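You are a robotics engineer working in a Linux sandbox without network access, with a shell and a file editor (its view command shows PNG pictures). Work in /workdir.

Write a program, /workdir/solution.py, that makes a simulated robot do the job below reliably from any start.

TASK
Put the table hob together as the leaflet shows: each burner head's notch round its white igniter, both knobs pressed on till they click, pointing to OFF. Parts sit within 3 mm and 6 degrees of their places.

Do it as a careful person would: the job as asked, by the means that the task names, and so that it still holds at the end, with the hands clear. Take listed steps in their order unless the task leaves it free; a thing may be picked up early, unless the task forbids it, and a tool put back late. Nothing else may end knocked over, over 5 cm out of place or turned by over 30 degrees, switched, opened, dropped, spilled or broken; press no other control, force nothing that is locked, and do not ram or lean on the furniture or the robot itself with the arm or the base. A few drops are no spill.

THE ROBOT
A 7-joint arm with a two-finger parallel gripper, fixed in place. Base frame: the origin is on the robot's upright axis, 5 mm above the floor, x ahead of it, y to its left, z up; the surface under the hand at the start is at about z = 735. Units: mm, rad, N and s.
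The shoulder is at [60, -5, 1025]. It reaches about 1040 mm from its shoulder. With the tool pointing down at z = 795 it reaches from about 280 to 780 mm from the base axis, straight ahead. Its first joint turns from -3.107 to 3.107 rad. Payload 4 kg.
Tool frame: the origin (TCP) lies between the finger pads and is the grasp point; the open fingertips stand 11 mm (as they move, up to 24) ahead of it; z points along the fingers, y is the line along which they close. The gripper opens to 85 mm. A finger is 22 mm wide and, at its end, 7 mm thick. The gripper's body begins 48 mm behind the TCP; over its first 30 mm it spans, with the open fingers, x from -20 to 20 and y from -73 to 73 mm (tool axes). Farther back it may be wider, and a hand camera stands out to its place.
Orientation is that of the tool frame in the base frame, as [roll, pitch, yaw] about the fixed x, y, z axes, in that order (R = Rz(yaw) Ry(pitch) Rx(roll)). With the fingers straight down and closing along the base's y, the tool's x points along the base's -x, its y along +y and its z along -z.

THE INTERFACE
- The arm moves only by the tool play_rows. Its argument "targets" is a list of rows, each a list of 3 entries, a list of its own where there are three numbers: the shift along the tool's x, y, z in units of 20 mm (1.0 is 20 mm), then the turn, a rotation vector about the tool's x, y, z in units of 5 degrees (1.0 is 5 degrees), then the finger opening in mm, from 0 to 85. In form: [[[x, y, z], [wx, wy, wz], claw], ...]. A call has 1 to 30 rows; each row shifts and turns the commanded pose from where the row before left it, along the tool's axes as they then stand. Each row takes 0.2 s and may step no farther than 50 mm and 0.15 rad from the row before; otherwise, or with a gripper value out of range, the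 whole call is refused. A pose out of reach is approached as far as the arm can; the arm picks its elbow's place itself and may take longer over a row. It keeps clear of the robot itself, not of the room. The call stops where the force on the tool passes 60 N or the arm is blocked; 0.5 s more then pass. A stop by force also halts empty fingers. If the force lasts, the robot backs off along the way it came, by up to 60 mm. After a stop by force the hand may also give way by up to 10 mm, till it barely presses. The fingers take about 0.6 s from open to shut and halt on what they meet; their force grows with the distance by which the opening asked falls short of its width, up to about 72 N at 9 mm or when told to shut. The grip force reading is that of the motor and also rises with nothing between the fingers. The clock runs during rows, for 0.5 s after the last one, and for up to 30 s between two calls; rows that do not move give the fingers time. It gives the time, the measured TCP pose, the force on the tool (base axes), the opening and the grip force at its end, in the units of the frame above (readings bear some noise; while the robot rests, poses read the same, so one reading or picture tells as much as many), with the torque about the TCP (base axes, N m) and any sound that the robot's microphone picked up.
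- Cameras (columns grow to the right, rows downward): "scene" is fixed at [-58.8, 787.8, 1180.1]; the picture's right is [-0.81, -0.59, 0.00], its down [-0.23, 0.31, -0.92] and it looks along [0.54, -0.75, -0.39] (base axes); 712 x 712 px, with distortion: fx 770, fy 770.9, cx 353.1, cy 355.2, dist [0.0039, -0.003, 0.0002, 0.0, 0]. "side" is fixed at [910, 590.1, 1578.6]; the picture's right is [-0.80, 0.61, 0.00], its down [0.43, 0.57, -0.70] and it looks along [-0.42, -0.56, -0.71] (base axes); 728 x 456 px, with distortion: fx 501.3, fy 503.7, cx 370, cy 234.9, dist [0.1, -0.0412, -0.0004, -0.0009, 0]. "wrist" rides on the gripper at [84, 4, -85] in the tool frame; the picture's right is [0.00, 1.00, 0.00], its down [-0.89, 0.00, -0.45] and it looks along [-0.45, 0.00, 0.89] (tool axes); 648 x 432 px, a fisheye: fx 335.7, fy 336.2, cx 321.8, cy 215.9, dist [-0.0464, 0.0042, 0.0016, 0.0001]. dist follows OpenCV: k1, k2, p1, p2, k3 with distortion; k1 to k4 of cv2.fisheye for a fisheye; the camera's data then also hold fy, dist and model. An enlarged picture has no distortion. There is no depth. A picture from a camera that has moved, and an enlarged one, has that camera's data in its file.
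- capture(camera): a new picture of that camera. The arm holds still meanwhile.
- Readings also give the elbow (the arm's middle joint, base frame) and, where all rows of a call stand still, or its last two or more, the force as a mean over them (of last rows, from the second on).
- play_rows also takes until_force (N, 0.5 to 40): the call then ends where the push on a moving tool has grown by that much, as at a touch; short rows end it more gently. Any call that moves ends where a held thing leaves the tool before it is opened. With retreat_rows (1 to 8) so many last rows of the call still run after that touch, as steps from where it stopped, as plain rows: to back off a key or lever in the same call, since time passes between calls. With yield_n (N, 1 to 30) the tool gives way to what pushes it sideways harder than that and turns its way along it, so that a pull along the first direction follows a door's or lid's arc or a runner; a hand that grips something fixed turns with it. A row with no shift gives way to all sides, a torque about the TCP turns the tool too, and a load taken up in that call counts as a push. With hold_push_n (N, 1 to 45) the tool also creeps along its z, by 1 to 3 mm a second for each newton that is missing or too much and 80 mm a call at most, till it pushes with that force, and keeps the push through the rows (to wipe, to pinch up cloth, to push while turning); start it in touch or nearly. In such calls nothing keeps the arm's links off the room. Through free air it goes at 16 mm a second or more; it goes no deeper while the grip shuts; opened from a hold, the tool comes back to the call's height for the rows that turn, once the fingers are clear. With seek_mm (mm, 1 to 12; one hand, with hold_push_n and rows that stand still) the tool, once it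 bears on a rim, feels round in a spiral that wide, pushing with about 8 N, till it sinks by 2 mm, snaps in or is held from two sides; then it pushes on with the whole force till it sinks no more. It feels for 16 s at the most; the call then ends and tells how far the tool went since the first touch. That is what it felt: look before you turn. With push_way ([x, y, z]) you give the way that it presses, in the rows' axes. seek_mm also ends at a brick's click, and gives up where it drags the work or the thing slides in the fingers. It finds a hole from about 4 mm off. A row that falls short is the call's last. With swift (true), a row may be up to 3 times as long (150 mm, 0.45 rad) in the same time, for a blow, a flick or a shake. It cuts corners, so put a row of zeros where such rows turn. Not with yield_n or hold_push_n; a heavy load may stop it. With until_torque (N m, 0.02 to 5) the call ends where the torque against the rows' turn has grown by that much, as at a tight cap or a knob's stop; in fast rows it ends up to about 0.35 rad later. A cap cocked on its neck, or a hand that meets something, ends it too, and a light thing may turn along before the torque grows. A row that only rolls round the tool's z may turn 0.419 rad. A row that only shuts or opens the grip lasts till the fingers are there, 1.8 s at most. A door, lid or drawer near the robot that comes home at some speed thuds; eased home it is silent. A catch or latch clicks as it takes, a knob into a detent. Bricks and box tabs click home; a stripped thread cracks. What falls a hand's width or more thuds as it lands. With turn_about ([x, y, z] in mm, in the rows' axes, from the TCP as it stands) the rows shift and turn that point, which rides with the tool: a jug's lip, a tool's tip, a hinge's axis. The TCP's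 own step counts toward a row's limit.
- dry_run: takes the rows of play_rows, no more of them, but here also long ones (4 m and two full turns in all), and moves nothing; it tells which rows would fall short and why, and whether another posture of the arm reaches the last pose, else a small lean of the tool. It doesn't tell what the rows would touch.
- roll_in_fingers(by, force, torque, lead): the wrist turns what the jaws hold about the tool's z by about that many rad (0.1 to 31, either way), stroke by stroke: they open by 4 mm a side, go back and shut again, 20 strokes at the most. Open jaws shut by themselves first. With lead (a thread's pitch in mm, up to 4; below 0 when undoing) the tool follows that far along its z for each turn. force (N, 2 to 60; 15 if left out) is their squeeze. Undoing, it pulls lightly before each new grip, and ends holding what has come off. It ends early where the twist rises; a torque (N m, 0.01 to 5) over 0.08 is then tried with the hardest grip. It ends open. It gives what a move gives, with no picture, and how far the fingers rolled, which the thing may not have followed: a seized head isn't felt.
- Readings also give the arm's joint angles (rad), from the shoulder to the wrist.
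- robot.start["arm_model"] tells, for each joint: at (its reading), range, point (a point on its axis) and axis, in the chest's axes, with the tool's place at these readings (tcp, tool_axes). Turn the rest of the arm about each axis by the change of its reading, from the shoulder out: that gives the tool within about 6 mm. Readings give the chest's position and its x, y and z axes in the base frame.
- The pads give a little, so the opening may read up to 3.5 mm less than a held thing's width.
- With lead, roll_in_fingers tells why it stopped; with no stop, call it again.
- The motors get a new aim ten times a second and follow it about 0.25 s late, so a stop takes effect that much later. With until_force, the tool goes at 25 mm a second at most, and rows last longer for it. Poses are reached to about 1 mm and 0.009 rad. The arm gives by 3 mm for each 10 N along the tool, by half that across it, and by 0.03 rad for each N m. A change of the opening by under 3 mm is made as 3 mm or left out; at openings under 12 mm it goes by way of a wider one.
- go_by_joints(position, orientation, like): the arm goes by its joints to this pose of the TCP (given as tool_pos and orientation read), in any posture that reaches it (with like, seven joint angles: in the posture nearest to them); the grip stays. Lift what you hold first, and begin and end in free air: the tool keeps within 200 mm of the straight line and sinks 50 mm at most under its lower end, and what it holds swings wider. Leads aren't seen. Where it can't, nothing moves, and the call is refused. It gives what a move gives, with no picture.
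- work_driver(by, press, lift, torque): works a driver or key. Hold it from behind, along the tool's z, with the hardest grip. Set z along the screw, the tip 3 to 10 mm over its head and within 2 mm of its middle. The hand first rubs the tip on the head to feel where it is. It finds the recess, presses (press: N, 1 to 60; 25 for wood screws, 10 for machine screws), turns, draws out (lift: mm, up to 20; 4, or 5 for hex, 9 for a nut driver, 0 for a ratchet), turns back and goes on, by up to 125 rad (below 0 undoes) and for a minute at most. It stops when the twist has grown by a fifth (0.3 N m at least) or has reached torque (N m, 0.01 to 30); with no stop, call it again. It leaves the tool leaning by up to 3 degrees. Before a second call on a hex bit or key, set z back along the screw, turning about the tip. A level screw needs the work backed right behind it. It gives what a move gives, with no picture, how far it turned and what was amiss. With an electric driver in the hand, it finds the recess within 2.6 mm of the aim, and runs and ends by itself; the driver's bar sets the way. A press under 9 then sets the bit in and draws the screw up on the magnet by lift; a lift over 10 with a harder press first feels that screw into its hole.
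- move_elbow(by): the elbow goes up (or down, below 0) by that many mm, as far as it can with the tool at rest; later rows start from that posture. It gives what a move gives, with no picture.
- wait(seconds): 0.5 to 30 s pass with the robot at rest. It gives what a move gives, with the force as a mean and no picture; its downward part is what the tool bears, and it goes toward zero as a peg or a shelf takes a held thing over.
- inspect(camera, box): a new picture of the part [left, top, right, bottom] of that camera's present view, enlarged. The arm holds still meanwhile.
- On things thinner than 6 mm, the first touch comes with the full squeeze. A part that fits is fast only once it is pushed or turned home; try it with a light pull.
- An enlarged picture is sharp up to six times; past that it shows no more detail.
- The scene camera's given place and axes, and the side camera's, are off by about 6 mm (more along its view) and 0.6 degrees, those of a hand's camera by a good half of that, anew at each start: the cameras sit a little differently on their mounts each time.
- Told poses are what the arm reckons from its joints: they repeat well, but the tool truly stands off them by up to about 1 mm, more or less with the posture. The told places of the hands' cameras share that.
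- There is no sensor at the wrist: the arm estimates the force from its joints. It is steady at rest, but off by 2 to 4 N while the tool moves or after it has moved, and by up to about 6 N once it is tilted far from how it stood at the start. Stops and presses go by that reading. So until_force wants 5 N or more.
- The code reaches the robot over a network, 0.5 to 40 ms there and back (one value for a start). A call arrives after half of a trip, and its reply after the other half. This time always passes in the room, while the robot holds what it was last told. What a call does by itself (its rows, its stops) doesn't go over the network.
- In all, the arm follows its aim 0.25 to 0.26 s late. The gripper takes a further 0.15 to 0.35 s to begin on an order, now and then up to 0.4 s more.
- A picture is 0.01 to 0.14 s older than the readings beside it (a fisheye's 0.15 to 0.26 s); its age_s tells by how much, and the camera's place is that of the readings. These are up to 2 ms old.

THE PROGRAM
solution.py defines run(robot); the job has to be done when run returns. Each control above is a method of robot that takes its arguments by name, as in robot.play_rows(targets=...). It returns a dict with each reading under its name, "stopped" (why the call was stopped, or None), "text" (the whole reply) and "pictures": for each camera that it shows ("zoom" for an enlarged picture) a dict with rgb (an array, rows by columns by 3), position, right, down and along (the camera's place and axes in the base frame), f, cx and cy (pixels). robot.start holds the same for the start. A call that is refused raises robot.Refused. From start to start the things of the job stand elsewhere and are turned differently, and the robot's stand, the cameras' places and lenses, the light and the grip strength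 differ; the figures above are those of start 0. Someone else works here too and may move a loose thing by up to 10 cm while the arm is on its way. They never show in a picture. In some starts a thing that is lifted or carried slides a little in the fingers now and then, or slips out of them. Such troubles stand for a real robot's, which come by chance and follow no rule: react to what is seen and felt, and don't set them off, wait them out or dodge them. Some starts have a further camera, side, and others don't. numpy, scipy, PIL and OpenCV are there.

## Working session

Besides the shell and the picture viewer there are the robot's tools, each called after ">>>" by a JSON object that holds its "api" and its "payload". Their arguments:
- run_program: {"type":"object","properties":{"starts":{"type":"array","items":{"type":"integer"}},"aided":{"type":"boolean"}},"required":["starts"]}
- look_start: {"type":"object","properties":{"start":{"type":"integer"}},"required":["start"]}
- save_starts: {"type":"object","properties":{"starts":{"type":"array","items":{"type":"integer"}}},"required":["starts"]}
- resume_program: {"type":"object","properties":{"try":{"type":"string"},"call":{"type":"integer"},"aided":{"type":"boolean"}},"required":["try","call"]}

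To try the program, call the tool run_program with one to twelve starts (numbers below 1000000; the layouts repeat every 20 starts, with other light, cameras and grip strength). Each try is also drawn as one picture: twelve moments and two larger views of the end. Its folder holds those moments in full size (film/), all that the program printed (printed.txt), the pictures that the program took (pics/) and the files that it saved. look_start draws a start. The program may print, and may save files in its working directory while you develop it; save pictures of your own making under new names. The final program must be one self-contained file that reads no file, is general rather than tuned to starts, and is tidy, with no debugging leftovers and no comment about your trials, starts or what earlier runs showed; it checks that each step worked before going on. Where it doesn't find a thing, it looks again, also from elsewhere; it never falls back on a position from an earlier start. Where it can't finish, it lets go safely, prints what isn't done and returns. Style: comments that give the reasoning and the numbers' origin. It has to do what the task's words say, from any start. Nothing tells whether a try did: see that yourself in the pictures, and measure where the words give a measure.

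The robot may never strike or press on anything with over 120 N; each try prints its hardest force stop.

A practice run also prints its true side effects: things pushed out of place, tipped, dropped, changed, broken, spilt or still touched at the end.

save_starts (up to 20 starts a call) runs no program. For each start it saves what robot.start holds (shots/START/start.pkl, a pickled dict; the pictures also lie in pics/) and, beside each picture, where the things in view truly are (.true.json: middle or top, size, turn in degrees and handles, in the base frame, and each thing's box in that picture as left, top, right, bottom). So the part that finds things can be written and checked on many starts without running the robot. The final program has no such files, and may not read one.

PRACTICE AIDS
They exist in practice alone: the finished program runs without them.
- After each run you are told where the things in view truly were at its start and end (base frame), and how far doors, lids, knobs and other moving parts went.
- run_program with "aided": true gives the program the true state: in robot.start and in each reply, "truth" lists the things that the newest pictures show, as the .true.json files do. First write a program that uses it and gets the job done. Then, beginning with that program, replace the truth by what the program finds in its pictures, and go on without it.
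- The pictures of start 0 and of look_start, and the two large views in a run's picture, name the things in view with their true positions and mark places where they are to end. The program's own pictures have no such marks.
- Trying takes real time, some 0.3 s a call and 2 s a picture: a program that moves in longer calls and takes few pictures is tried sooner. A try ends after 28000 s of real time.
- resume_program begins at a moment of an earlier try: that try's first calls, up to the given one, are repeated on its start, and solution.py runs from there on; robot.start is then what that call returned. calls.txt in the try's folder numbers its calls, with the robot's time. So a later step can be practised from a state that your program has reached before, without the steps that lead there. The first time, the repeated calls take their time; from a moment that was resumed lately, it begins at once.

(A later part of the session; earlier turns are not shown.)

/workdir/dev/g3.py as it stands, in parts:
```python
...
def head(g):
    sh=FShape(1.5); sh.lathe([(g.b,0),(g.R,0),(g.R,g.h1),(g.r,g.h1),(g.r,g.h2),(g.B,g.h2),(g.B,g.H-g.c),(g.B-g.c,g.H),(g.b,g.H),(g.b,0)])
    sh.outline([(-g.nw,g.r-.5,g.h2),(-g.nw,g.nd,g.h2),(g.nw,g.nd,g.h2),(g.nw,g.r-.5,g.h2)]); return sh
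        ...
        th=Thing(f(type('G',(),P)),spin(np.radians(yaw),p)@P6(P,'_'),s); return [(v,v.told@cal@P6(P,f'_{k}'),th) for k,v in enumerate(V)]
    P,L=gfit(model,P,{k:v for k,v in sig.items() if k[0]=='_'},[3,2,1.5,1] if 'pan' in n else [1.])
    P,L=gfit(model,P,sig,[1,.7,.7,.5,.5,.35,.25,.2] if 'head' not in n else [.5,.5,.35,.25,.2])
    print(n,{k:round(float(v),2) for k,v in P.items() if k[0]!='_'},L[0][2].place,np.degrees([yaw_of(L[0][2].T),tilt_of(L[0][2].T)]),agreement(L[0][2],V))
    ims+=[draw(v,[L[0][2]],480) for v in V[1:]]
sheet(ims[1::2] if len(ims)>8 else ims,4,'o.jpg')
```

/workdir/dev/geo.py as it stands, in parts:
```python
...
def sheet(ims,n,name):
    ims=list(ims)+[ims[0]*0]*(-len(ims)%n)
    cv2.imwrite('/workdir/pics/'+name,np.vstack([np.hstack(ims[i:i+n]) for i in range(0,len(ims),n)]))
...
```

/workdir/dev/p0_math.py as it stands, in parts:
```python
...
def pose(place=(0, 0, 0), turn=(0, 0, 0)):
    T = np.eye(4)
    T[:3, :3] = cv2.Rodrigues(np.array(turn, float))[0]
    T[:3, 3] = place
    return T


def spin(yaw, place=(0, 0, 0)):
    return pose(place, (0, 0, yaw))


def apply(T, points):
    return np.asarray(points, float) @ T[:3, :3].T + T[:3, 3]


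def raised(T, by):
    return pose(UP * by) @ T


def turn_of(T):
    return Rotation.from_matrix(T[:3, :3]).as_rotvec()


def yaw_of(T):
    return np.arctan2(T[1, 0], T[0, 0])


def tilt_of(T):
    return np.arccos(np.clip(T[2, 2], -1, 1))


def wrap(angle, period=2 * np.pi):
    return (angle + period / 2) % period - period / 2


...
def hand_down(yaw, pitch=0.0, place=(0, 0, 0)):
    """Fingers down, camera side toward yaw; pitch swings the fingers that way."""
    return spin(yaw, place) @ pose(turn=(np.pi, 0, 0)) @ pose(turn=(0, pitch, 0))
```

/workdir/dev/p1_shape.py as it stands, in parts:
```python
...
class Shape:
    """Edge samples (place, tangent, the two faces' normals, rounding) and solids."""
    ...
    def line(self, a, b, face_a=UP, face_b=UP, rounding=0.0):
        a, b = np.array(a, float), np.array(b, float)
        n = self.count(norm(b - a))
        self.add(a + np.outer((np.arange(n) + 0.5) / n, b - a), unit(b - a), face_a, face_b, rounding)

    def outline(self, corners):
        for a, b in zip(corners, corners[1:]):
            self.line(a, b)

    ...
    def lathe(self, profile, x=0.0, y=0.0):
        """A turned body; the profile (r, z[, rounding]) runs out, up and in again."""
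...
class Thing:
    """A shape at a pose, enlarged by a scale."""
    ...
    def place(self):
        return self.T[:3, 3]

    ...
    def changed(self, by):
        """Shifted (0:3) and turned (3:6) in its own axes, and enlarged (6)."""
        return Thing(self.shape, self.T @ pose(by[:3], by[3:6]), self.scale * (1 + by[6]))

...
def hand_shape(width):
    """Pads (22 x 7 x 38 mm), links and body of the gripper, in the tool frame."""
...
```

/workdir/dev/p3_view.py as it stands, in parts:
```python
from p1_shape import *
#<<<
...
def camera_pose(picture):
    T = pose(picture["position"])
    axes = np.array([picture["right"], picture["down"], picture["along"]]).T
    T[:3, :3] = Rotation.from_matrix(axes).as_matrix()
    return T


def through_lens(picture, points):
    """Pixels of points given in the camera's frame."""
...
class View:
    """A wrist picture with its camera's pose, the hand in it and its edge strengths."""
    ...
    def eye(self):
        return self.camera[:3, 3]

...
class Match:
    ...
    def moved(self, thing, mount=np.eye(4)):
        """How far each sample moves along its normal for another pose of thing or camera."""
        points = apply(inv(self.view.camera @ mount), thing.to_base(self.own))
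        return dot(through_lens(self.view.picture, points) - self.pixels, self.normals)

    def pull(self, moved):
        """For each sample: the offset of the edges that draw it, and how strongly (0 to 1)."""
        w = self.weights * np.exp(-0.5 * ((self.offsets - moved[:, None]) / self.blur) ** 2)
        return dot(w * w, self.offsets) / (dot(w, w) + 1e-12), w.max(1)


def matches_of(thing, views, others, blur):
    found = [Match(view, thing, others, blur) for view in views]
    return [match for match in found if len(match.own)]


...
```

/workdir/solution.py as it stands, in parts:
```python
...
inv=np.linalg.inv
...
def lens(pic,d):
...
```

View /workdir/pics/o.jpg

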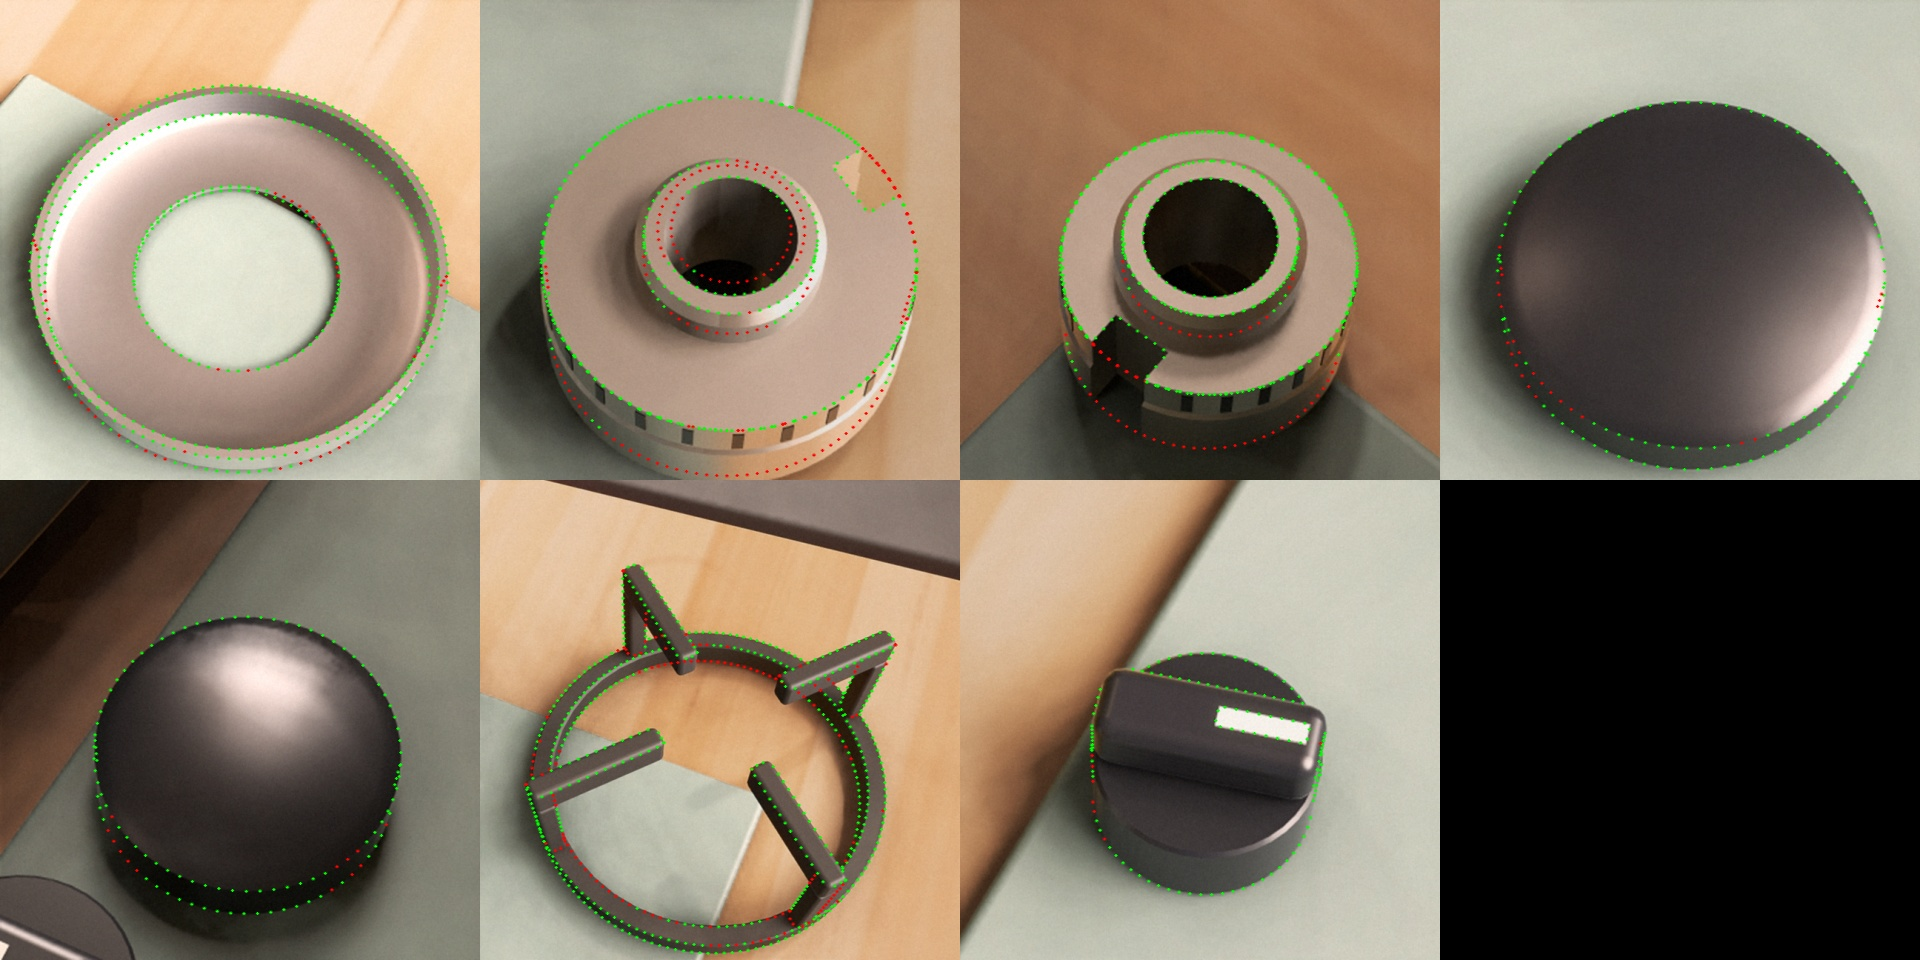

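```bash
cd /workdir/dev; python3 - <<'E'
s=open('g3.py').read()
a=s.index("S={"); b=s.index("ims=[]")
s=s[:a]+"""S={'drip dish':(dish,dict(R=62,r=59.5,H=14,h=32,f0=1.5,f1=3),[416,374.6,750.7],0,[]),
'large burner head':(head,dict(R=28.5,r=27.5,h1=13,h2=19.5,B=14,b=9.6,H=26,c=1.5,nw=4.75,nd=21.5),[612.4,248.7,750.7],-50,[]),
'small burner head':(head,dict(R=22.5,r=21.5,h1=13,h2=19.5,B=14,b=9.6,H=26,c=1.5,nw=4.75,nd=15.5),[597.5,-282.8,750.7],97,[]),
'pan support':(sup,dict(R=71,r=64,h=10,a0=24.4,a1=71.3,aw=3.6,az=48,H=57,p0=64,p1=71.4,pw=3.6,rho=1.2),[596,398,746.5],4,[]),
'hob knob':(knob,dict(R=17,h=14,w=6,y0=-16.5,y1=16.5,H=25.6,rho=3,mw=1.6,m0=1,m1=14),[322.7,237.2,750.7],-77,[])}
"""+s[b:]
s=s.replace("[1,.7,.7,.5,.5,.35,.25,.2] if 'head' not in n else ","").replace("for v in V[1:]]","for v in V[1:] if 'knob' not in n]").replace("else [1.])","else [.5])")
open('g3.py','w').write(s)
E
python3 g3.py
```

```text
drip dish {'R': 62.11, 'r': 59.49, 'H': 12.25, 'h': 31.98, 'f0': 0.03, 'f1': 1.18} [416.05 374.6  752.14] [0.   0.29] 0.8303990700384674
large burner head {'R': 28.28, 'r': 27.45, 'h1': 12.02, 'h2': 19.25, 'B': 13.87, 'b': 9.51, 'H': 25.72, 'c': 1.46, 'nw': 4.72, 'nd': 21.47} [612.46 248.8  750.83] [-49.73   0.03] 0.7735111381780696
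small burner head {'R': 22.12, 'r': 21.42, 'h1': 12.26, 'h2': 19.81, 'B': 13.84, 'b': 9.52, 'H': 26.3, 'c': 1.44, 'nw': 4.74, 'nd': 15.44} [ 597.57 -282.76  750.17] [97.12  0.08] 0.7172252698653291
pan support {'R': 71.18, 'r': 64.28, 'h': 11.8, 'a0': 24.16, 'a1': 71.69, 'aw': 3.99, 'az': 46.27, 'H': 57.71, 'p0': 64.55, 'p1': 71.69, 'pw': 4.08, 'rho': 2.07} [596.07 398.08 745.87] [3.63 4.39] 0.7513508186515799
hob knob {'R': 17.01, 'h': 13.49, 'w': 6.08, 'y0': -16.49, 'y1': 16.37, 'H': 25.05, 'rho': 3.37, 'mw': 1.6, 'm0': 0.94, 'm1': 14.1} [322.74 237.2  751.26] [-76.91   0.02] 0.8244009399318445
```

View /workdir/pics/o.jpg

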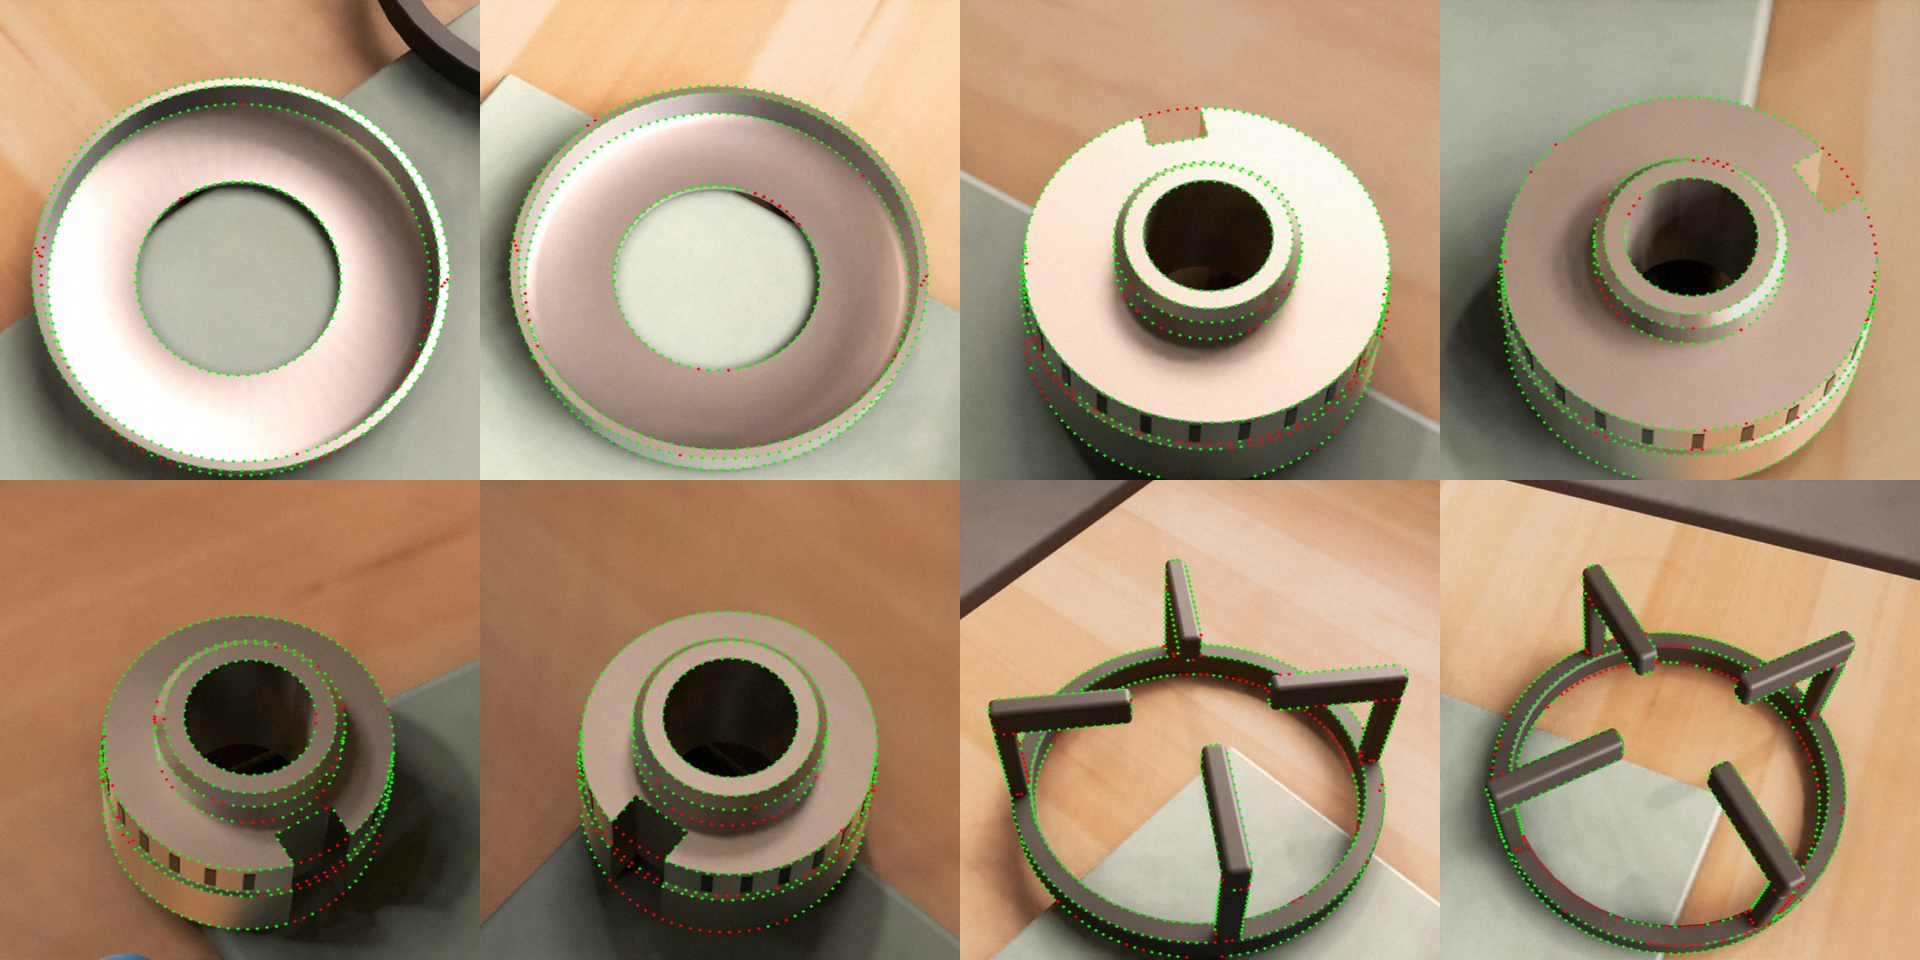

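```bash
cd /workdir/dev; cat > p2_kit.py <<'E'
from p1_shape import *
#<<<


# ---------------------------------------------------------------------------
# The kit. Sizes are measured from close-up pictures and hold for a hob that is
# 360 mm long; the kit's actual scale is measured on the hob.
# The hob's frame lies on its top between the burners, x to the right and y to
# the back. A part's frame lies in its underside, its notch or mark toward y.
# ---------------------------------------------------------------------------

HOB_HEIGHT = 58.0
BURNER_X = 88.0
SPINDLE_X, SPINDLE_Y = 40.0, -111.0
BOARD = 8.0     # thickness of the boards on which most parts lie


def hob_shape():
    shape = Shape(2.5)
    for side, igniter in ((-1, 25.2), (1, 19.2)):
        x = side * BURNER_X
        shape.lathe([(0, 0), (31, 0), (31, 6), (29, 8), (9, 8), (9, 21.2), (7.2, 23), (0, 23)], x)
        shape.lathe([(0, 8), (2.45, 8), (2.45, 22, 0.8), (0, 22)], x, igniter)
        shape.lathe([(0, 0), (7.9, 0), (7.9, 3, 0.6), (3, 3), (3, 15), (2, 16), (0, 16)],
                    side * SPINDLE_X, SPINDLE_Y)
    shape.step = 8.0
    shape.box((-180, -138, -50), (180, 82, 0), 4.0)
    return shape


def dish_shape():
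    shape = Shape(3.5)
    shape.lathe([(32, 0), (62, 0), (62, 14), (59.5, 14), (59.5, 2.9), (32, 1.7), (32, 0)])
    return shape


def head_shape(radius):
    shape = Shape(2.0)
    shape.lathe([(9.5, 0), (radius + 0.7, 0), (radius + 0.7, 12), (radius, 12.7), (radius, 19.5),
                 (13.9, 19.5), (13.9, 24.5), (12.4, 26), (9.5, 26), (9.5, 0)])
    x, y = shape.edges[:, :2].T
    shape.edges = shape.edges[(np.abs(x) > 4.75) | (y < radius - 6)]
    shape.step = 0.7    # densely, since the notch alone tells the head's turn
    shape.outline([(-4.75, radius - 0.5, 19.5), (-4.75, radius - 6, 19.5),
                   (4.75, radius - 6, 19.5), (4.75, radius - 0.5, 19.5)])
    shape.step = 1.5
    for side in (-1, 1):
        shape.line((side * 4.75, radius + 0.25, 0), (side * 4.75, radius + 0.25, 12), (0, 1, 0), (0, 1, 0))
    return shape


def cap_shape(radius):
    shape = Shape(1.5)
    shape.lathe([(0, 0), (radius, 0), (radius, 8.7), (0, 11.5)])
    return shape


def support_shape():
    shape = Shape(3.5)
    shape.lathe([(64.2, 0), (71.2, 0), (71.2, 11), (64.2, 11), (64.2, 0), (71.2, 0)])
    for quarter in range(4):
        diagonal = spin((quarter + 0.5) * np.pi / 2)
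        shape.box((24.2, -3.7, 45.5), (71.5, 3.7, 57), 1.5, diagonal)
        shape.box((64.4, -3.7, 11), (71.5, 3.7, 47), 1.5, diagonal)
    return shape


def knob_shape():
    shape = Shape(1.5)
    shape.lathe([(0, 0), (17, 0), (17, 14, 0.6), (0, 14)])
    shape.box((-6, -16.5, 10), (6, 16.5, 25.5), 3.2)
    shape.step = 0.7    # densely, since the white mark alone tells the ridge's ends apart
    shape.outline([(-1.6, 1, 25.5), (1.6, 1, 25.5), (1.6, 14, 25.5), (-1.6, 14, 25.5), (-1.6, 1, 25.5)])
    return shape
E
sed -i 's/from p1_shape import/from p2_kit import/' p3_view.py
cat >> p3_view.py <<'E'


def fit(thing, views, spread, blurs, others=(), camera_spread=np.zeros(6)):
    """Draws a thing onto the pictures' edges, from coarse blurs (mm) to fine ones.

    spread is how far each of the 7 values of Thing.changed is expected to be off (0 holds
    it). camera_spread frees the camera's seat too, and the views are corrected for that.
    """
    spread = np.concatenate([spread, camera_spread])
    basis = np.diag(spread)[spread > 0]
    total = np.zeros(len(basis))
    for blur in blurs:
        matches = matches_of(thing, views, others, blur)
        trials = [(thing.changed(d), pose(d[7:10], d[10:])) for d in basis * 1e-3]
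        slopes = [np.column_stack([m.moved(*trial) for trial in trials]) * 1e3 for m in matches]
        x = np.zeros(len(basis))
        for _ in range(8):
            A, b = np.eye(len(basis)), -total
            for match, J in zip(matches, slopes):
                target, w = match.pull(J @ x)
                # Neighbouring samples err alike, so each is trusted less than its blur says.
                w = w / (2 * match.blur) ** 2
                A, b = A + J.T @ (J * w[:, None]), b + J.T @ (w * target)
            x = np.linalg.solve(A, b)
        total, step = total + x, x @ basis
        thing = thing.changed(step)
        for view in views:
            view.camera = view.camera @ pose(step[7:10], step[10:])
    return thing


def loose(side=0.0, height=0.0, tilt=0.0, yaw=0.0, scale=0.0):
    return np.array([side, side, height, tilt, tilt, yaw, scale])


def plane_grid(middle, half, step):
    """Points of a level square; rows run along the base's y, columns along its x."""
    ticks = np.arange(-half, half + step / 2, step)
    x, y = np.meshgrid(ticks, ticks)
    return np.dstack([x, y, 0 * x]) + middle
E
cat > p5_arm.py <<'E'
from p4_find import *
#<<<


# ---------------------------------------------------------------------------
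# The arm
# ---------------------------------------------------------------------------

class Arm:
    """Moves the tool to poses in the base frame and takes wrist pictures."""

    def __init__(self, robot):
        self.robot = robot
        self.opening = 85.0
        self.note(robot.start)
        model = robot.start["arm_model"]
        points = np.array(model["point"])
        self.shoulder = np.append(points[0, :2], points[1, 2]) + robot.start["chest position"]
        self.links = norm(np.diff([points[1], points[3], points[5], model["tcp"]], axis=0), axis=1)
        self.lens = robot.start["pictures"]["wrist"]
        self.told_mount = inv(self.T) @ camera_pose(self.lens)
        self.mount_error = np.eye(4)    # from the camera's told pose to its true one

    def note(self, reply):
        self.reply = reply
        self.T = pose(reply["tool_pos"], Rotation.from_euler("xyz", reply["orientation"]).as_rotvec())
        self.angles = np.array(reply["joint angles"])
        self.width = reply["width"]

    @property
    def mount(self):
        return self.told_mount @ self.mount_error

    def bearing(self, place):
        return np.arctan2(place[1] - self.shoulder[1], place[0] - self.shoulder[0])

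    def posture(self, T):
        """Joint angles for a tool pose with the elbow straight up (small offsets ignored)."""
        upper, fore, hand = self.links
        wrist = T[:3, 3] - hand * T[:3, 2]
        span = norm(wrist - self.shoulder)
        bend = np.arccos(np.clip((span ** 2 - upper ** 2 - fore ** 2) / (2 * upper * fore), -1, 1))
        lean = (np.arccos((wrist - self.shoulder)[2] / span)
                - np.arctan2(fore * np.sin(bend), upper + fore * np.cos(bend)))
        R = inv(spin(self.bearing(wrist)) @ pose(turn=(0, lean + bend, 0))) @ T @ spin(np.pi)
        return np.array([self.bearing(wrist), lean, 0.0, bend, -np.arctan2(R[1, 2], R[0, 2]),
                         tilt_of(R), -np.arctan2(R[2, 1], -R[2, 0])])

    def strain(self, T):
        """0 for an easy pose, growing toward the joints' ends, and infinite beyond them."""
        _, _, _, bend, twist, wrist, roll = np.abs(self.posture(T))
        if not (0.25 < bend < 2.45 and 0.25 < wrist < 1.97 and twist < 1.6):
            return np.inf
        near = [(0.7 - bend) / 0.3, (bend - 2.2) / 0.2, (0.6 - wrist) / 0.25, (wrist - 1.7) / 0.2,
                (twist - 0.7) / 0.6, (roll - 2.0) / 0.6]
        return float(np.sum(np.maximum(near, 0) ** 2) + 0.05 * roll ** 2)

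    def path(self, start, goal, step=40.0):
        """Poses along a straight way, turning the way round that the last joint allows."""
        def heading(T, roll):
            q = self.posture(T)
            return q[0] + roll + wrap(yaw_of(T) - q[0] - roll)

        yaw = heading(goal, self.posture(goal)[6]) - heading(start, self.angles[6])
        if abs(wrap(yaw)) < 0.2 and norm(goal[:3, 3] - start[:3, 3]) < 200:
            yaw = wrap(yaw)     # a small correction is left to the elbow, even at the joint's end
        rest = turn_of(inv(start) @ spin(-yaw) @ goal)
        shift = goal[:3, 3] - start[:3, 3]
        # A row may turn by 0.15 rad at most.
        count = int(max(norm(shift) / step, (abs(yaw) + norm(rest)) / 0.14)) + 1
        poses = []
        for t in np.arange(1, count + 1) / count:
            poses.append(spin(yaw * t) @ start @ pose(turn=rest * t))
            poses[-1][:3, 3] = start[:3, 3] + shift * t
        return poses

    def play(self, poses, **options):
        """Runs through poses from the measured one; False if a call was stopped."""
        rows = []
        for before, after in zip([self.T] + poses, poses):
            change = inv(before) @ after
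            rows.append([(change[:3, 3] / 20).tolist(), (np.degrees(turn_of(change)) / 5).tolist(),
                         float(self.opening)])
        for first in range(0, len(rows), 30):
            self.note(self.robot.play_rows(targets=rows[first:first + 30], **options))
            if self.reply["stopped"]:
                return False
        return True

    def move(self, goal, step=40.0, **options):
        # The last row stands still: the arm lags, and a picture may be 0.26 s old.
        return self.play(self.path(self.T, goal, step) + [goal], **options)

    def off(self, goal):
        """How far the tool is from a pose, a turn counting at 100 mm from the TCP."""
        return max(norm(goal[:3, 3] - self.T[:3, 3]), 100 * norm(turn_of(inv(goal) @ self.T)))

    def swing(self, goal):
        """Goes by the joints, which also brings the elbow up; only for high, free air."""
        self.note(self.robot.go_by_joints(
            position=goal[:3, 3].tolist(), like=np.clip(self.posture(goal), -3, 3).tolist(),
            orientation=Rotation.from_matrix(goal[:3, :3]).as_euler("xyz").tolist()))

    def set_fingers(self, opening):
        self.opening = float(np.clip(opening, 0, 85))
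        self.play([self.T] * 3)

    def hand(self):
        return Thing(hand_shape(np.clip(self.width, 0, 85)), self.T)

    def look(self, middle=None, radius=None):
        """The whole wrist picture, or an enlarged one of a ball round a point."""
        if middle is None:
            picture = self.robot.capture(camera="wrist")["pictures"]["wrist"]
        else:
            seen = apply(inv(self.T @ self.mount), middle)
            half = self.lens["f"] * np.arctan(radius / norm(seen))
            size = np.array(self.lens["rgb"].shape[1::-1])
            centre = np.clip(through_lens(self.lens, seen), 20, size - 20)
            box = np.clip([centre - half, centre + half], 0, size - 1).astype(int)
            picture = self.robot.inspect(camera="wrist", box=box.ravel().tolist())["pictures"]["zoom"]
        return View(picture, camera_pose(picture) @ self.mount_error, self.hand())

    def viewpoint(self, target, distance, yaw, pitch):
        """A tool pose that has the target mid-way between the picture's top and the fingers."""
        return hand_down(yaw, pitch, target) @ pose(-self.mount[:3, 3] - distance * SIGHT)


SIGHT = np.array([-0.26, 0.0, 0.966])   # that line of sight, in the tool frame
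E
cat > p4_find.py <<'E'
from p3_view import *
#<<<
E
cat > build.py <<'E'
import sys
out=open('/workdir/dev/head.py').read() if len(sys.argv)>1 and 'p6_job.py' in sys.argv else ''
for f in ['p0_math.py','p1_shape.py','p2_kit.py','p3_view.py','p4_find.py','p5_arm.py']+sys.argv[1:]:
    s=open('/workdir/dev/'+f).read()
    out+=s.split('#<<<\n')[-1]
open('/workdir/solution.py','w').write(out)
compile(out,'s','exec')
E
cat > collect.py <<'E'
#<<<
def run(robot):
    import pickle
    np.set_printoptions(suppress=True,precision=2,linewidth=200)
    a=Arm(robot); out={}; TR={}
    def addtruth(T):
        for t in T: TR[(t['name'],tuple(t['centre']))]=t
    addtruth(robot.start['truth'])
    for nm in ('inspect','capture'):
        def mk(f):
            def g(**k):
                r=f(**k); addtruth(r['truth']); return r
            return g
        setattr(robot,nm,mk(getattr(robot,nm)))
    hob=[t for t in TR.values() if t['name']=='table hob'][0]; s=hob['size'][0]/360; z0=hob['foot_top_z'][0]
    H=spin(np.radians(hob['yaw']),[*hob['centre'][:2],z0+58*s])@pose((0,18*s,0))
    log=[]
    def go(G):
        if a.T[2,3]<G[2,3]-30: a.move(raised(a.T,G[2,3]-a.T[2,3]))
        a.move(G)
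        if a.off(G)>4: a.move(G)
        q=a.angles.copy()
        if abs(a.angles[2]*np.sin(a.angles[1]))>0.2: a.note(robot.move_elbow(by=300)); a.move(G)
        log.append(f'{a.off(G):.1f} {a.strain(G):.1f} {a.posture(G)} {q} {a.angles}')
    def snap(name,P=None,rad=None):
        v=a.look(P,rad); p=dict(v.picture); p.update(tool=a.T.copy(),width=a.width,q=a.angles); p['rgb']=cv2.imencode('.png',p['rgb'])[1]; out[name]=p
    c=apply(H,(0,-40*s,0)); az=a.bearing(c)
    G=a.viewpoint(c,400,az,0.2); a.swing(G); go(G); snap('top'); snap('hob0',c,200)
    for k,(dy,pitch,d) in enumerate([(0,-0.3,330),(1.7,-0.3,260),(0,0.0,190),(-1.7,-0.3,260)]):
        go(a.viewpoint(c,d,az+dy,pitch)); snap(f'hob{k+1}',c,125)
    def best(P,d,lean):
        az=a.bearing(P); C=[a.viewpoint(P,d,az+y,p) for y in np.arange(-1.8,1.9,.6) for p in np.arange(-.3,.9,.1)]
        return min(C,key=lambda G:a.strain(G)+20*norm((G[:3,:3]@SIGHT)[:2]-lean)**2)
    P=apply(H,(0,260,40)); go(best(P,400,H[:2,1]*0.65)); snap('leaf'); snap('leafz',P,260)
    for sg in (-1,1):
        for k,y in enumerate((-110,60)):
            P=apply(H,(sg*360,y,-58*s)); go(best(P,400,np.zeros(2))); snap(f'sur{sg}_{k}',P,230)
    ps=[t for t in TR.values() if t['name'] not in('table hob','parts board','table hob leaflet')]
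    ps.sort(key=lambda t:-apply(inv(H),t['centre'])[0])
    for i,t in enumerate(ps):
        P=np.array(t['centre']); r=t['size'][0]/2
        G=best(P,260,np.zeros(2)); go(G); snap(f'part{i}a',P,r+22); out[f'part{i}a']['t']=t
    out['truth']=list(TR.values()); out['log']=log
    pickle.dump(out,open('views.pkl','wb'))
E
python3 build.py collect.py
```

```text
(no output)
```

>>> {"api": "run_program", "payload": {"starts": [24], "aided": true}}

```text
start 24: the program ran to its end; ended at 60 s after 46 calls; force stops 0; side effects: none; picture: runs/005_start24/film.png
truly, at the start (base frame, mm): table hob middle [496.0, 302.0, 784.0], turned -47.0 degrees; drip dish middle [117.0, 499.0, 757.0], turned 30.0 degrees; large burner head middle [378.0, 612.0, 763.0], turned -147.0 degrees; large burner cap middle [301.0, 512.0, 756.0], turned 137.0 degrees; pan support middle [197.0, 693.0, 779.0], turned 45.0 degrees; drip dish middle [741.0, -38.0, 757.0], turned 148.0 degrees; small burner head middle [755.0, 133.0, 763.0], turned -93.0 degrees; small burner cap middle [557.0, 9.0, 756.0], turned -71.0 degrees; pan support middle [905.0, 84.0, 778.0], turned 44.0 degrees; hob knob middle [190.0, 417.0, 763.0], turned -10.0 degrees; hob knob middle [565.0, 66.0, 763.0], turned 157.0 degrees; parts board middle [238.0, 548.0, 746.0], turned -38.0 degrees
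truly, at the end (base frame, mm): table hob middle [496.0, 302.0, 784.0], turned -47.0 degrees; drip dish middle [117.0, 499.0, 757.0], turned 30.0 degrees; large burner head middle [378.0, 612.0, 763.0], turned -147.0 degrees; large burner cap middle [301.0, 512.0, 756.0], turned 137.0 degrees; pan support middle [197.0, 693.0, 779.0], turned 45.0 degrees; drip dish middle [741.0, -38.0, 757.0], turned 148.0 degrees; small burner head middle [755.0, 133.0, 763.0], turned -93.0 degrees; small burner cap middle [557.0, 9.0, 756.0], turned -71.0 degrees; pan support middle [905.0, 84.0, 778.0], turned 44.0 degrees; hob knob middle [190.0, 417.0, 763.0], turned -10.0 degrees; hob knob middle [565.0, 66.0, 763.0], turned 157.0 degrees; parts board middle [238.0, 548.0, 746.0], turned -38.0 degrees; cruet middle [-17.0, 991.0, 795.0], turned -47.0 degrees
```

```bash
cd /workdir/dev; df -h /workdir | tail -1; cat >> geo.py <<'E'
import glob
def load(d):
    o=pickle.load(open(d+'/views.pkl','rb'))
    for k,p in o.items():
        if isinstance(p,dict) and 'rgb' in p and p['rgb'].ndim<3: p['rgb']=cv2.imdecode(p['rgb'],1)
    return o
E
python3 - <<'E'
from geo import *
o=load(glob.glob('../runs/*start24')[-1])
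print('\n'.join(o['log']))
sheet([cv2.resize(p['rgb'][:,:,::-1],(400,400),interpolation=cv2.INTER_AREA) for k,p in o.items() if isinstance(p,dict) and k[:4]!='part'],4,'o.jpg')
E
```

```text
/dev/vda        252G  1.6G   80G   2% /
1.1 0.0 [ 0.61  0.24  0.    1.41  0.    1.29 -0.01] [ 0.65  0.24  0.05  1.41 -0.01  1.29  0.  ] [ 0.65  0.24  0.05  1.41 -0.01  1.29  0.  ]
11.5 inf [ 0.61  1.16  0.    0.   -0.    2.28 -0.01] [ 0.61  0.97  0.03  0.38 -0.03  2.04  0.01] [ 0.61  0.97  0.03  0.38 -0.03  2.04  0.01]
0.3 0.1 [0.86 0.54 0.   1.44 0.32 1.22 1.32] [ 0.68  0.56 -0.29  1.43  0.46  1.27  1.2 ] [ 0.68  0.56 -0.29  1.43  0.46  1.27  1.2 ]
0.8 0.0 [ 0.61  0.55  0.    1.6   0.    0.99 -0.01] [ 0.61  0.55  0.01  1.6  -0.01  0.99 -0.  ] [ 0.61  0.55  0.01  1.6  -0.01  0.99 -0.  ]
0.7 0.1 [ 0.34  0.56  0.    1.41 -0.32  1.23 -1.32] [ 0.54  0.56  0.34  1.42 -0.49  1.29 -1.18] [ 0.54  0.56  0.34  1.42 -0.49  1.29 -1.18]
0.9 0.0 [ 0.67  0.32  0.    1.55  0.01  0.56 -0.02] [ 0.65  0.33 -0.01  1.55  0.02  0.56 -0.02] [ 0.65  0.33 -0.01  1.55  0.02  0.56 -0.02]
1.8 0.0 [ 1.34  0.16  0.    1.75  0.    0.93 -0.01] [ 1.09  0.17 -0.29  1.74  0.08  0.93 -0.09] [ 1.09  0.17 -0.29  1.74  0.08  0.93 -0.09]
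1.2 0.0 [ 1.2   0.5   0.    1.25  0.    1.09 -0.01] [ 1.07  0.52 -0.22  1.24  0.13  1.1  -0.09] [ 1.07  0.52 -0.22  1.24  0.13  1.1  -0.09]
2.6 0.0 [-0.03  0.38  0.    1.45  0.    1.02 -0.01] [ 0.15  0.38  0.27  1.47 -0.14  1.01  0.1 ] [ 0.15  0.38  0.27  1.47 -0.14  1.01  0.1 ]
1.2 0.0 [ 0.13  0.72  0.    0.88  0.    1.25 -0.01] [ 0.21  0.71  0.2   0.89 -0.15  1.25  0.07] [ 0.21  0.71  0.2   0.89 -0.15  1.25  0.07]
1.6 0.0 [ 0.11  0.96  0.    0.77  0.    1.01 -0.01] [ 0.17  0.97  0.19  0.76 -0.19  1.03  0.07] [ 0.17  0.97  0.19  0.76 -0.19  1.03  0.07]
1.1 0.0 [-0.05  0.65  0.    1.41  0.    0.78 -0.01] [ 0.09  0.65  0.23  1.42 -0.21  0.78  0.16] [ 0.09  0.65  0.23  1.42 -0.21  0.78  0.16]
1.1 0.0 [ 0.2   0.7   0.    1.29  0.    0.85 -0.01] [ 0.29  0.7   0.17  1.29 -0.16  0.86  0.1 ] [ 0.29  0.7   0.17  1.29 -0.16  0.86  0.1 ]
1.1 0.0 [ 0.03  0.36  0.    1.88  0.    0.7  -0.01] [ 0.19  0.36  0.22  1.89 -0.13  0.7   0.12] [ 0.19  0.36  0.22  1.89 -0.13  0.7   0.12]
0.6 0.0 [ 0.14  0.37  0.    1.83  0.    0.73 -0.01] [ 0.28  0.37  0.19  1.84 -0.1   0.74  0.08] [ 0.28  0.37  0.19  1.84 -0.1   0.74  0.08]
1.6 0.0 [ 1.14  0.42  0.    1.83  0.01  0.59 -0.02] [ 1.05  0.43 -0.13  1.83  0.12  0.59 -0.12] [ 1.05  0.43 -0.13  1.83  0.12  0.59 -0.12]
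0.7 0.0 [ 1.28  0.23  0.    2.05  0.    0.66 -0.02] [ 1.1   0.24 -0.22  2.05  0.1   0.66 -0.11] [ 1.1   0.24 -0.22  2.05  0.1   0.66 -0.11]
1.2 0.0 [ 1.1   0.66  0.    1.37  0.    0.81 -0.01] [ 1.02  0.67 -0.13  1.36  0.11  0.82 -0.09] [ 1.02  0.67 -0.13  1.36  0.11  0.82 -0.09]
1.7 0.0 [ 1.47  0.37  0.    1.87  0.    0.71 -0.01] [ 1.29  0.38 -0.24  1.87  0.15  0.71 -0.14] [ 1.29  0.38 -0.24  1.87  0.15  0.71 -0.14]
1.4 0.0 [ 1.38  0.68  0.    1.27  0.    0.89 -0.01] [ 1.28  0.7  -0.19  1.26  0.17  0.9  -0.13] [ 1.28  0.7  -0.19  1.26  0.17  0.9  -0.13]
```

View /workdir/pics/o.jpg

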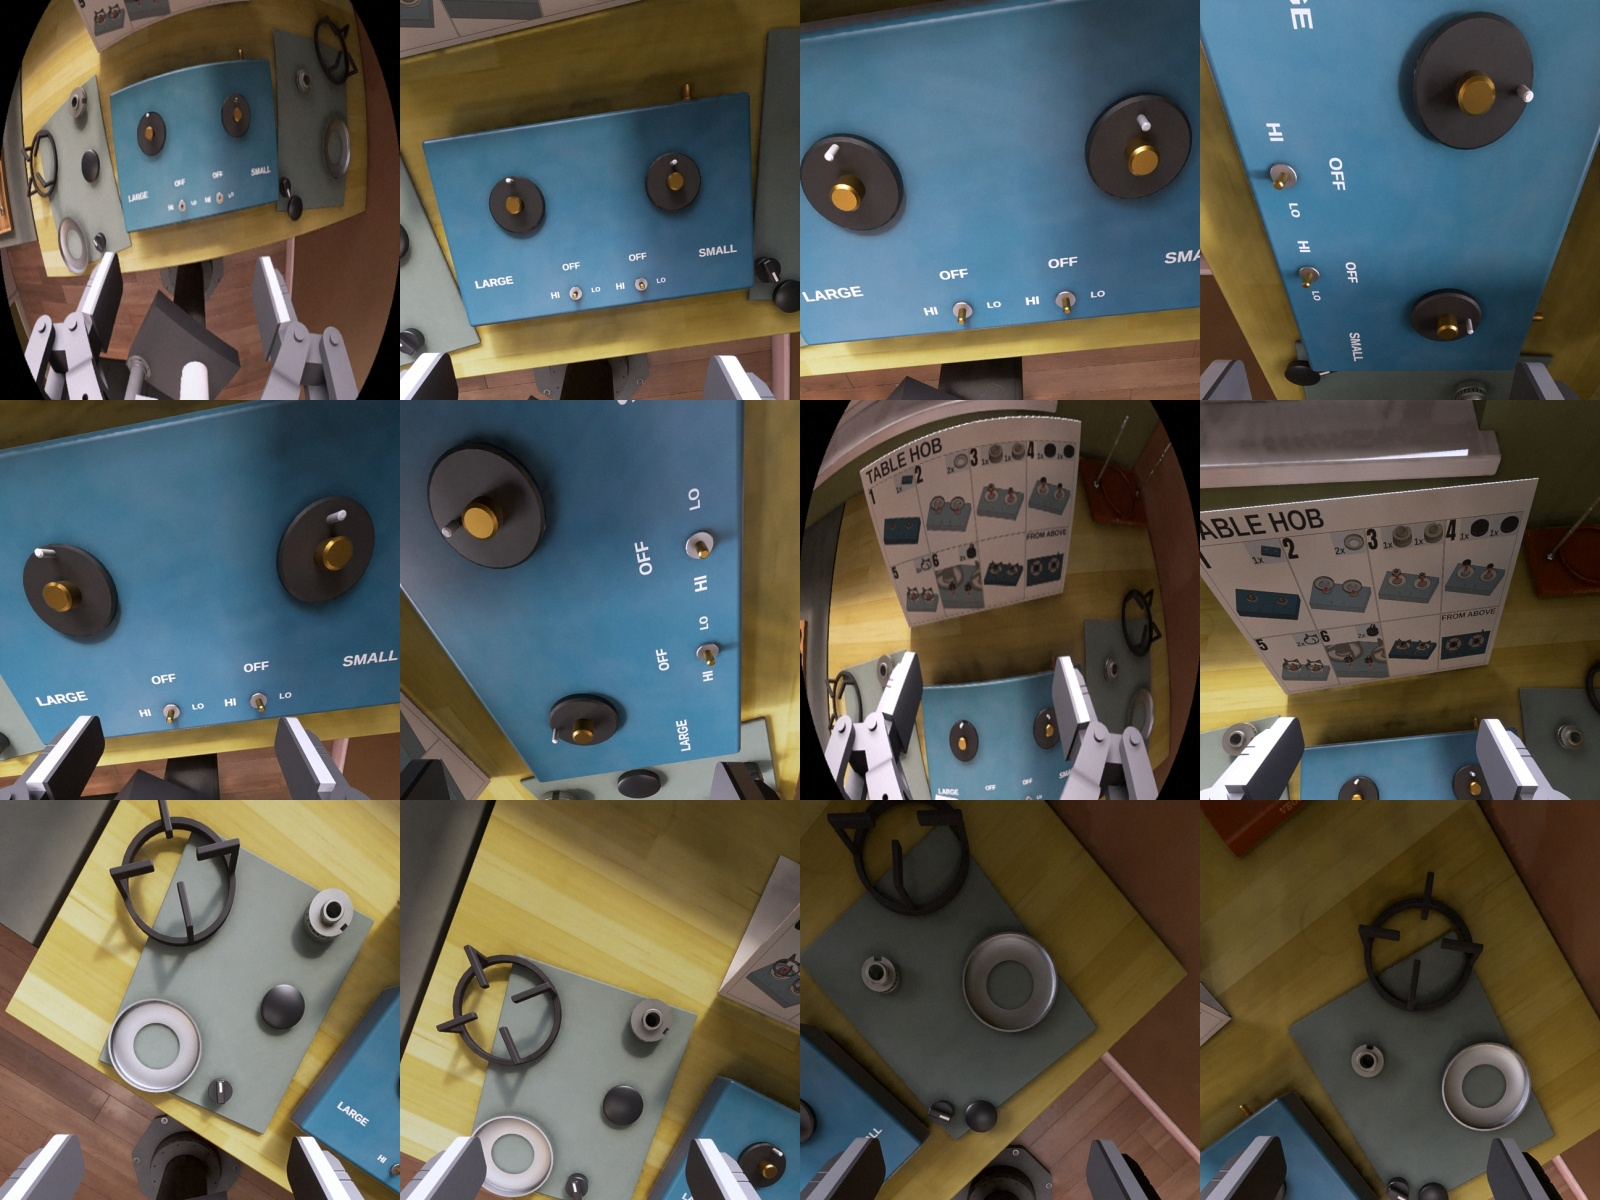

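```bash
cd /workdir/dev; python3 - <<'E'
s=open('collect.py').read()
s=s.replace("[(0,-0.3,330),(1.7,-0.3,260),(0,0.0,190),(-1.7,-0.3,260)]","[(0,0.25,190),(1.7,-0.3,260),(0,-0.2,220),(-1.7,-0.3,260)]").replace("snap(f'hob{k+1}',c,125)","snap(f'hob{k+1}',c,140)").replace("; snap('leafz',P,260)","").replace("apply(H,(0,260,40))","apply(H,(0,290,90))")
open('collect.py','w').write(s)
E
python3 build.py collect.py
```

```text
(no output)
```

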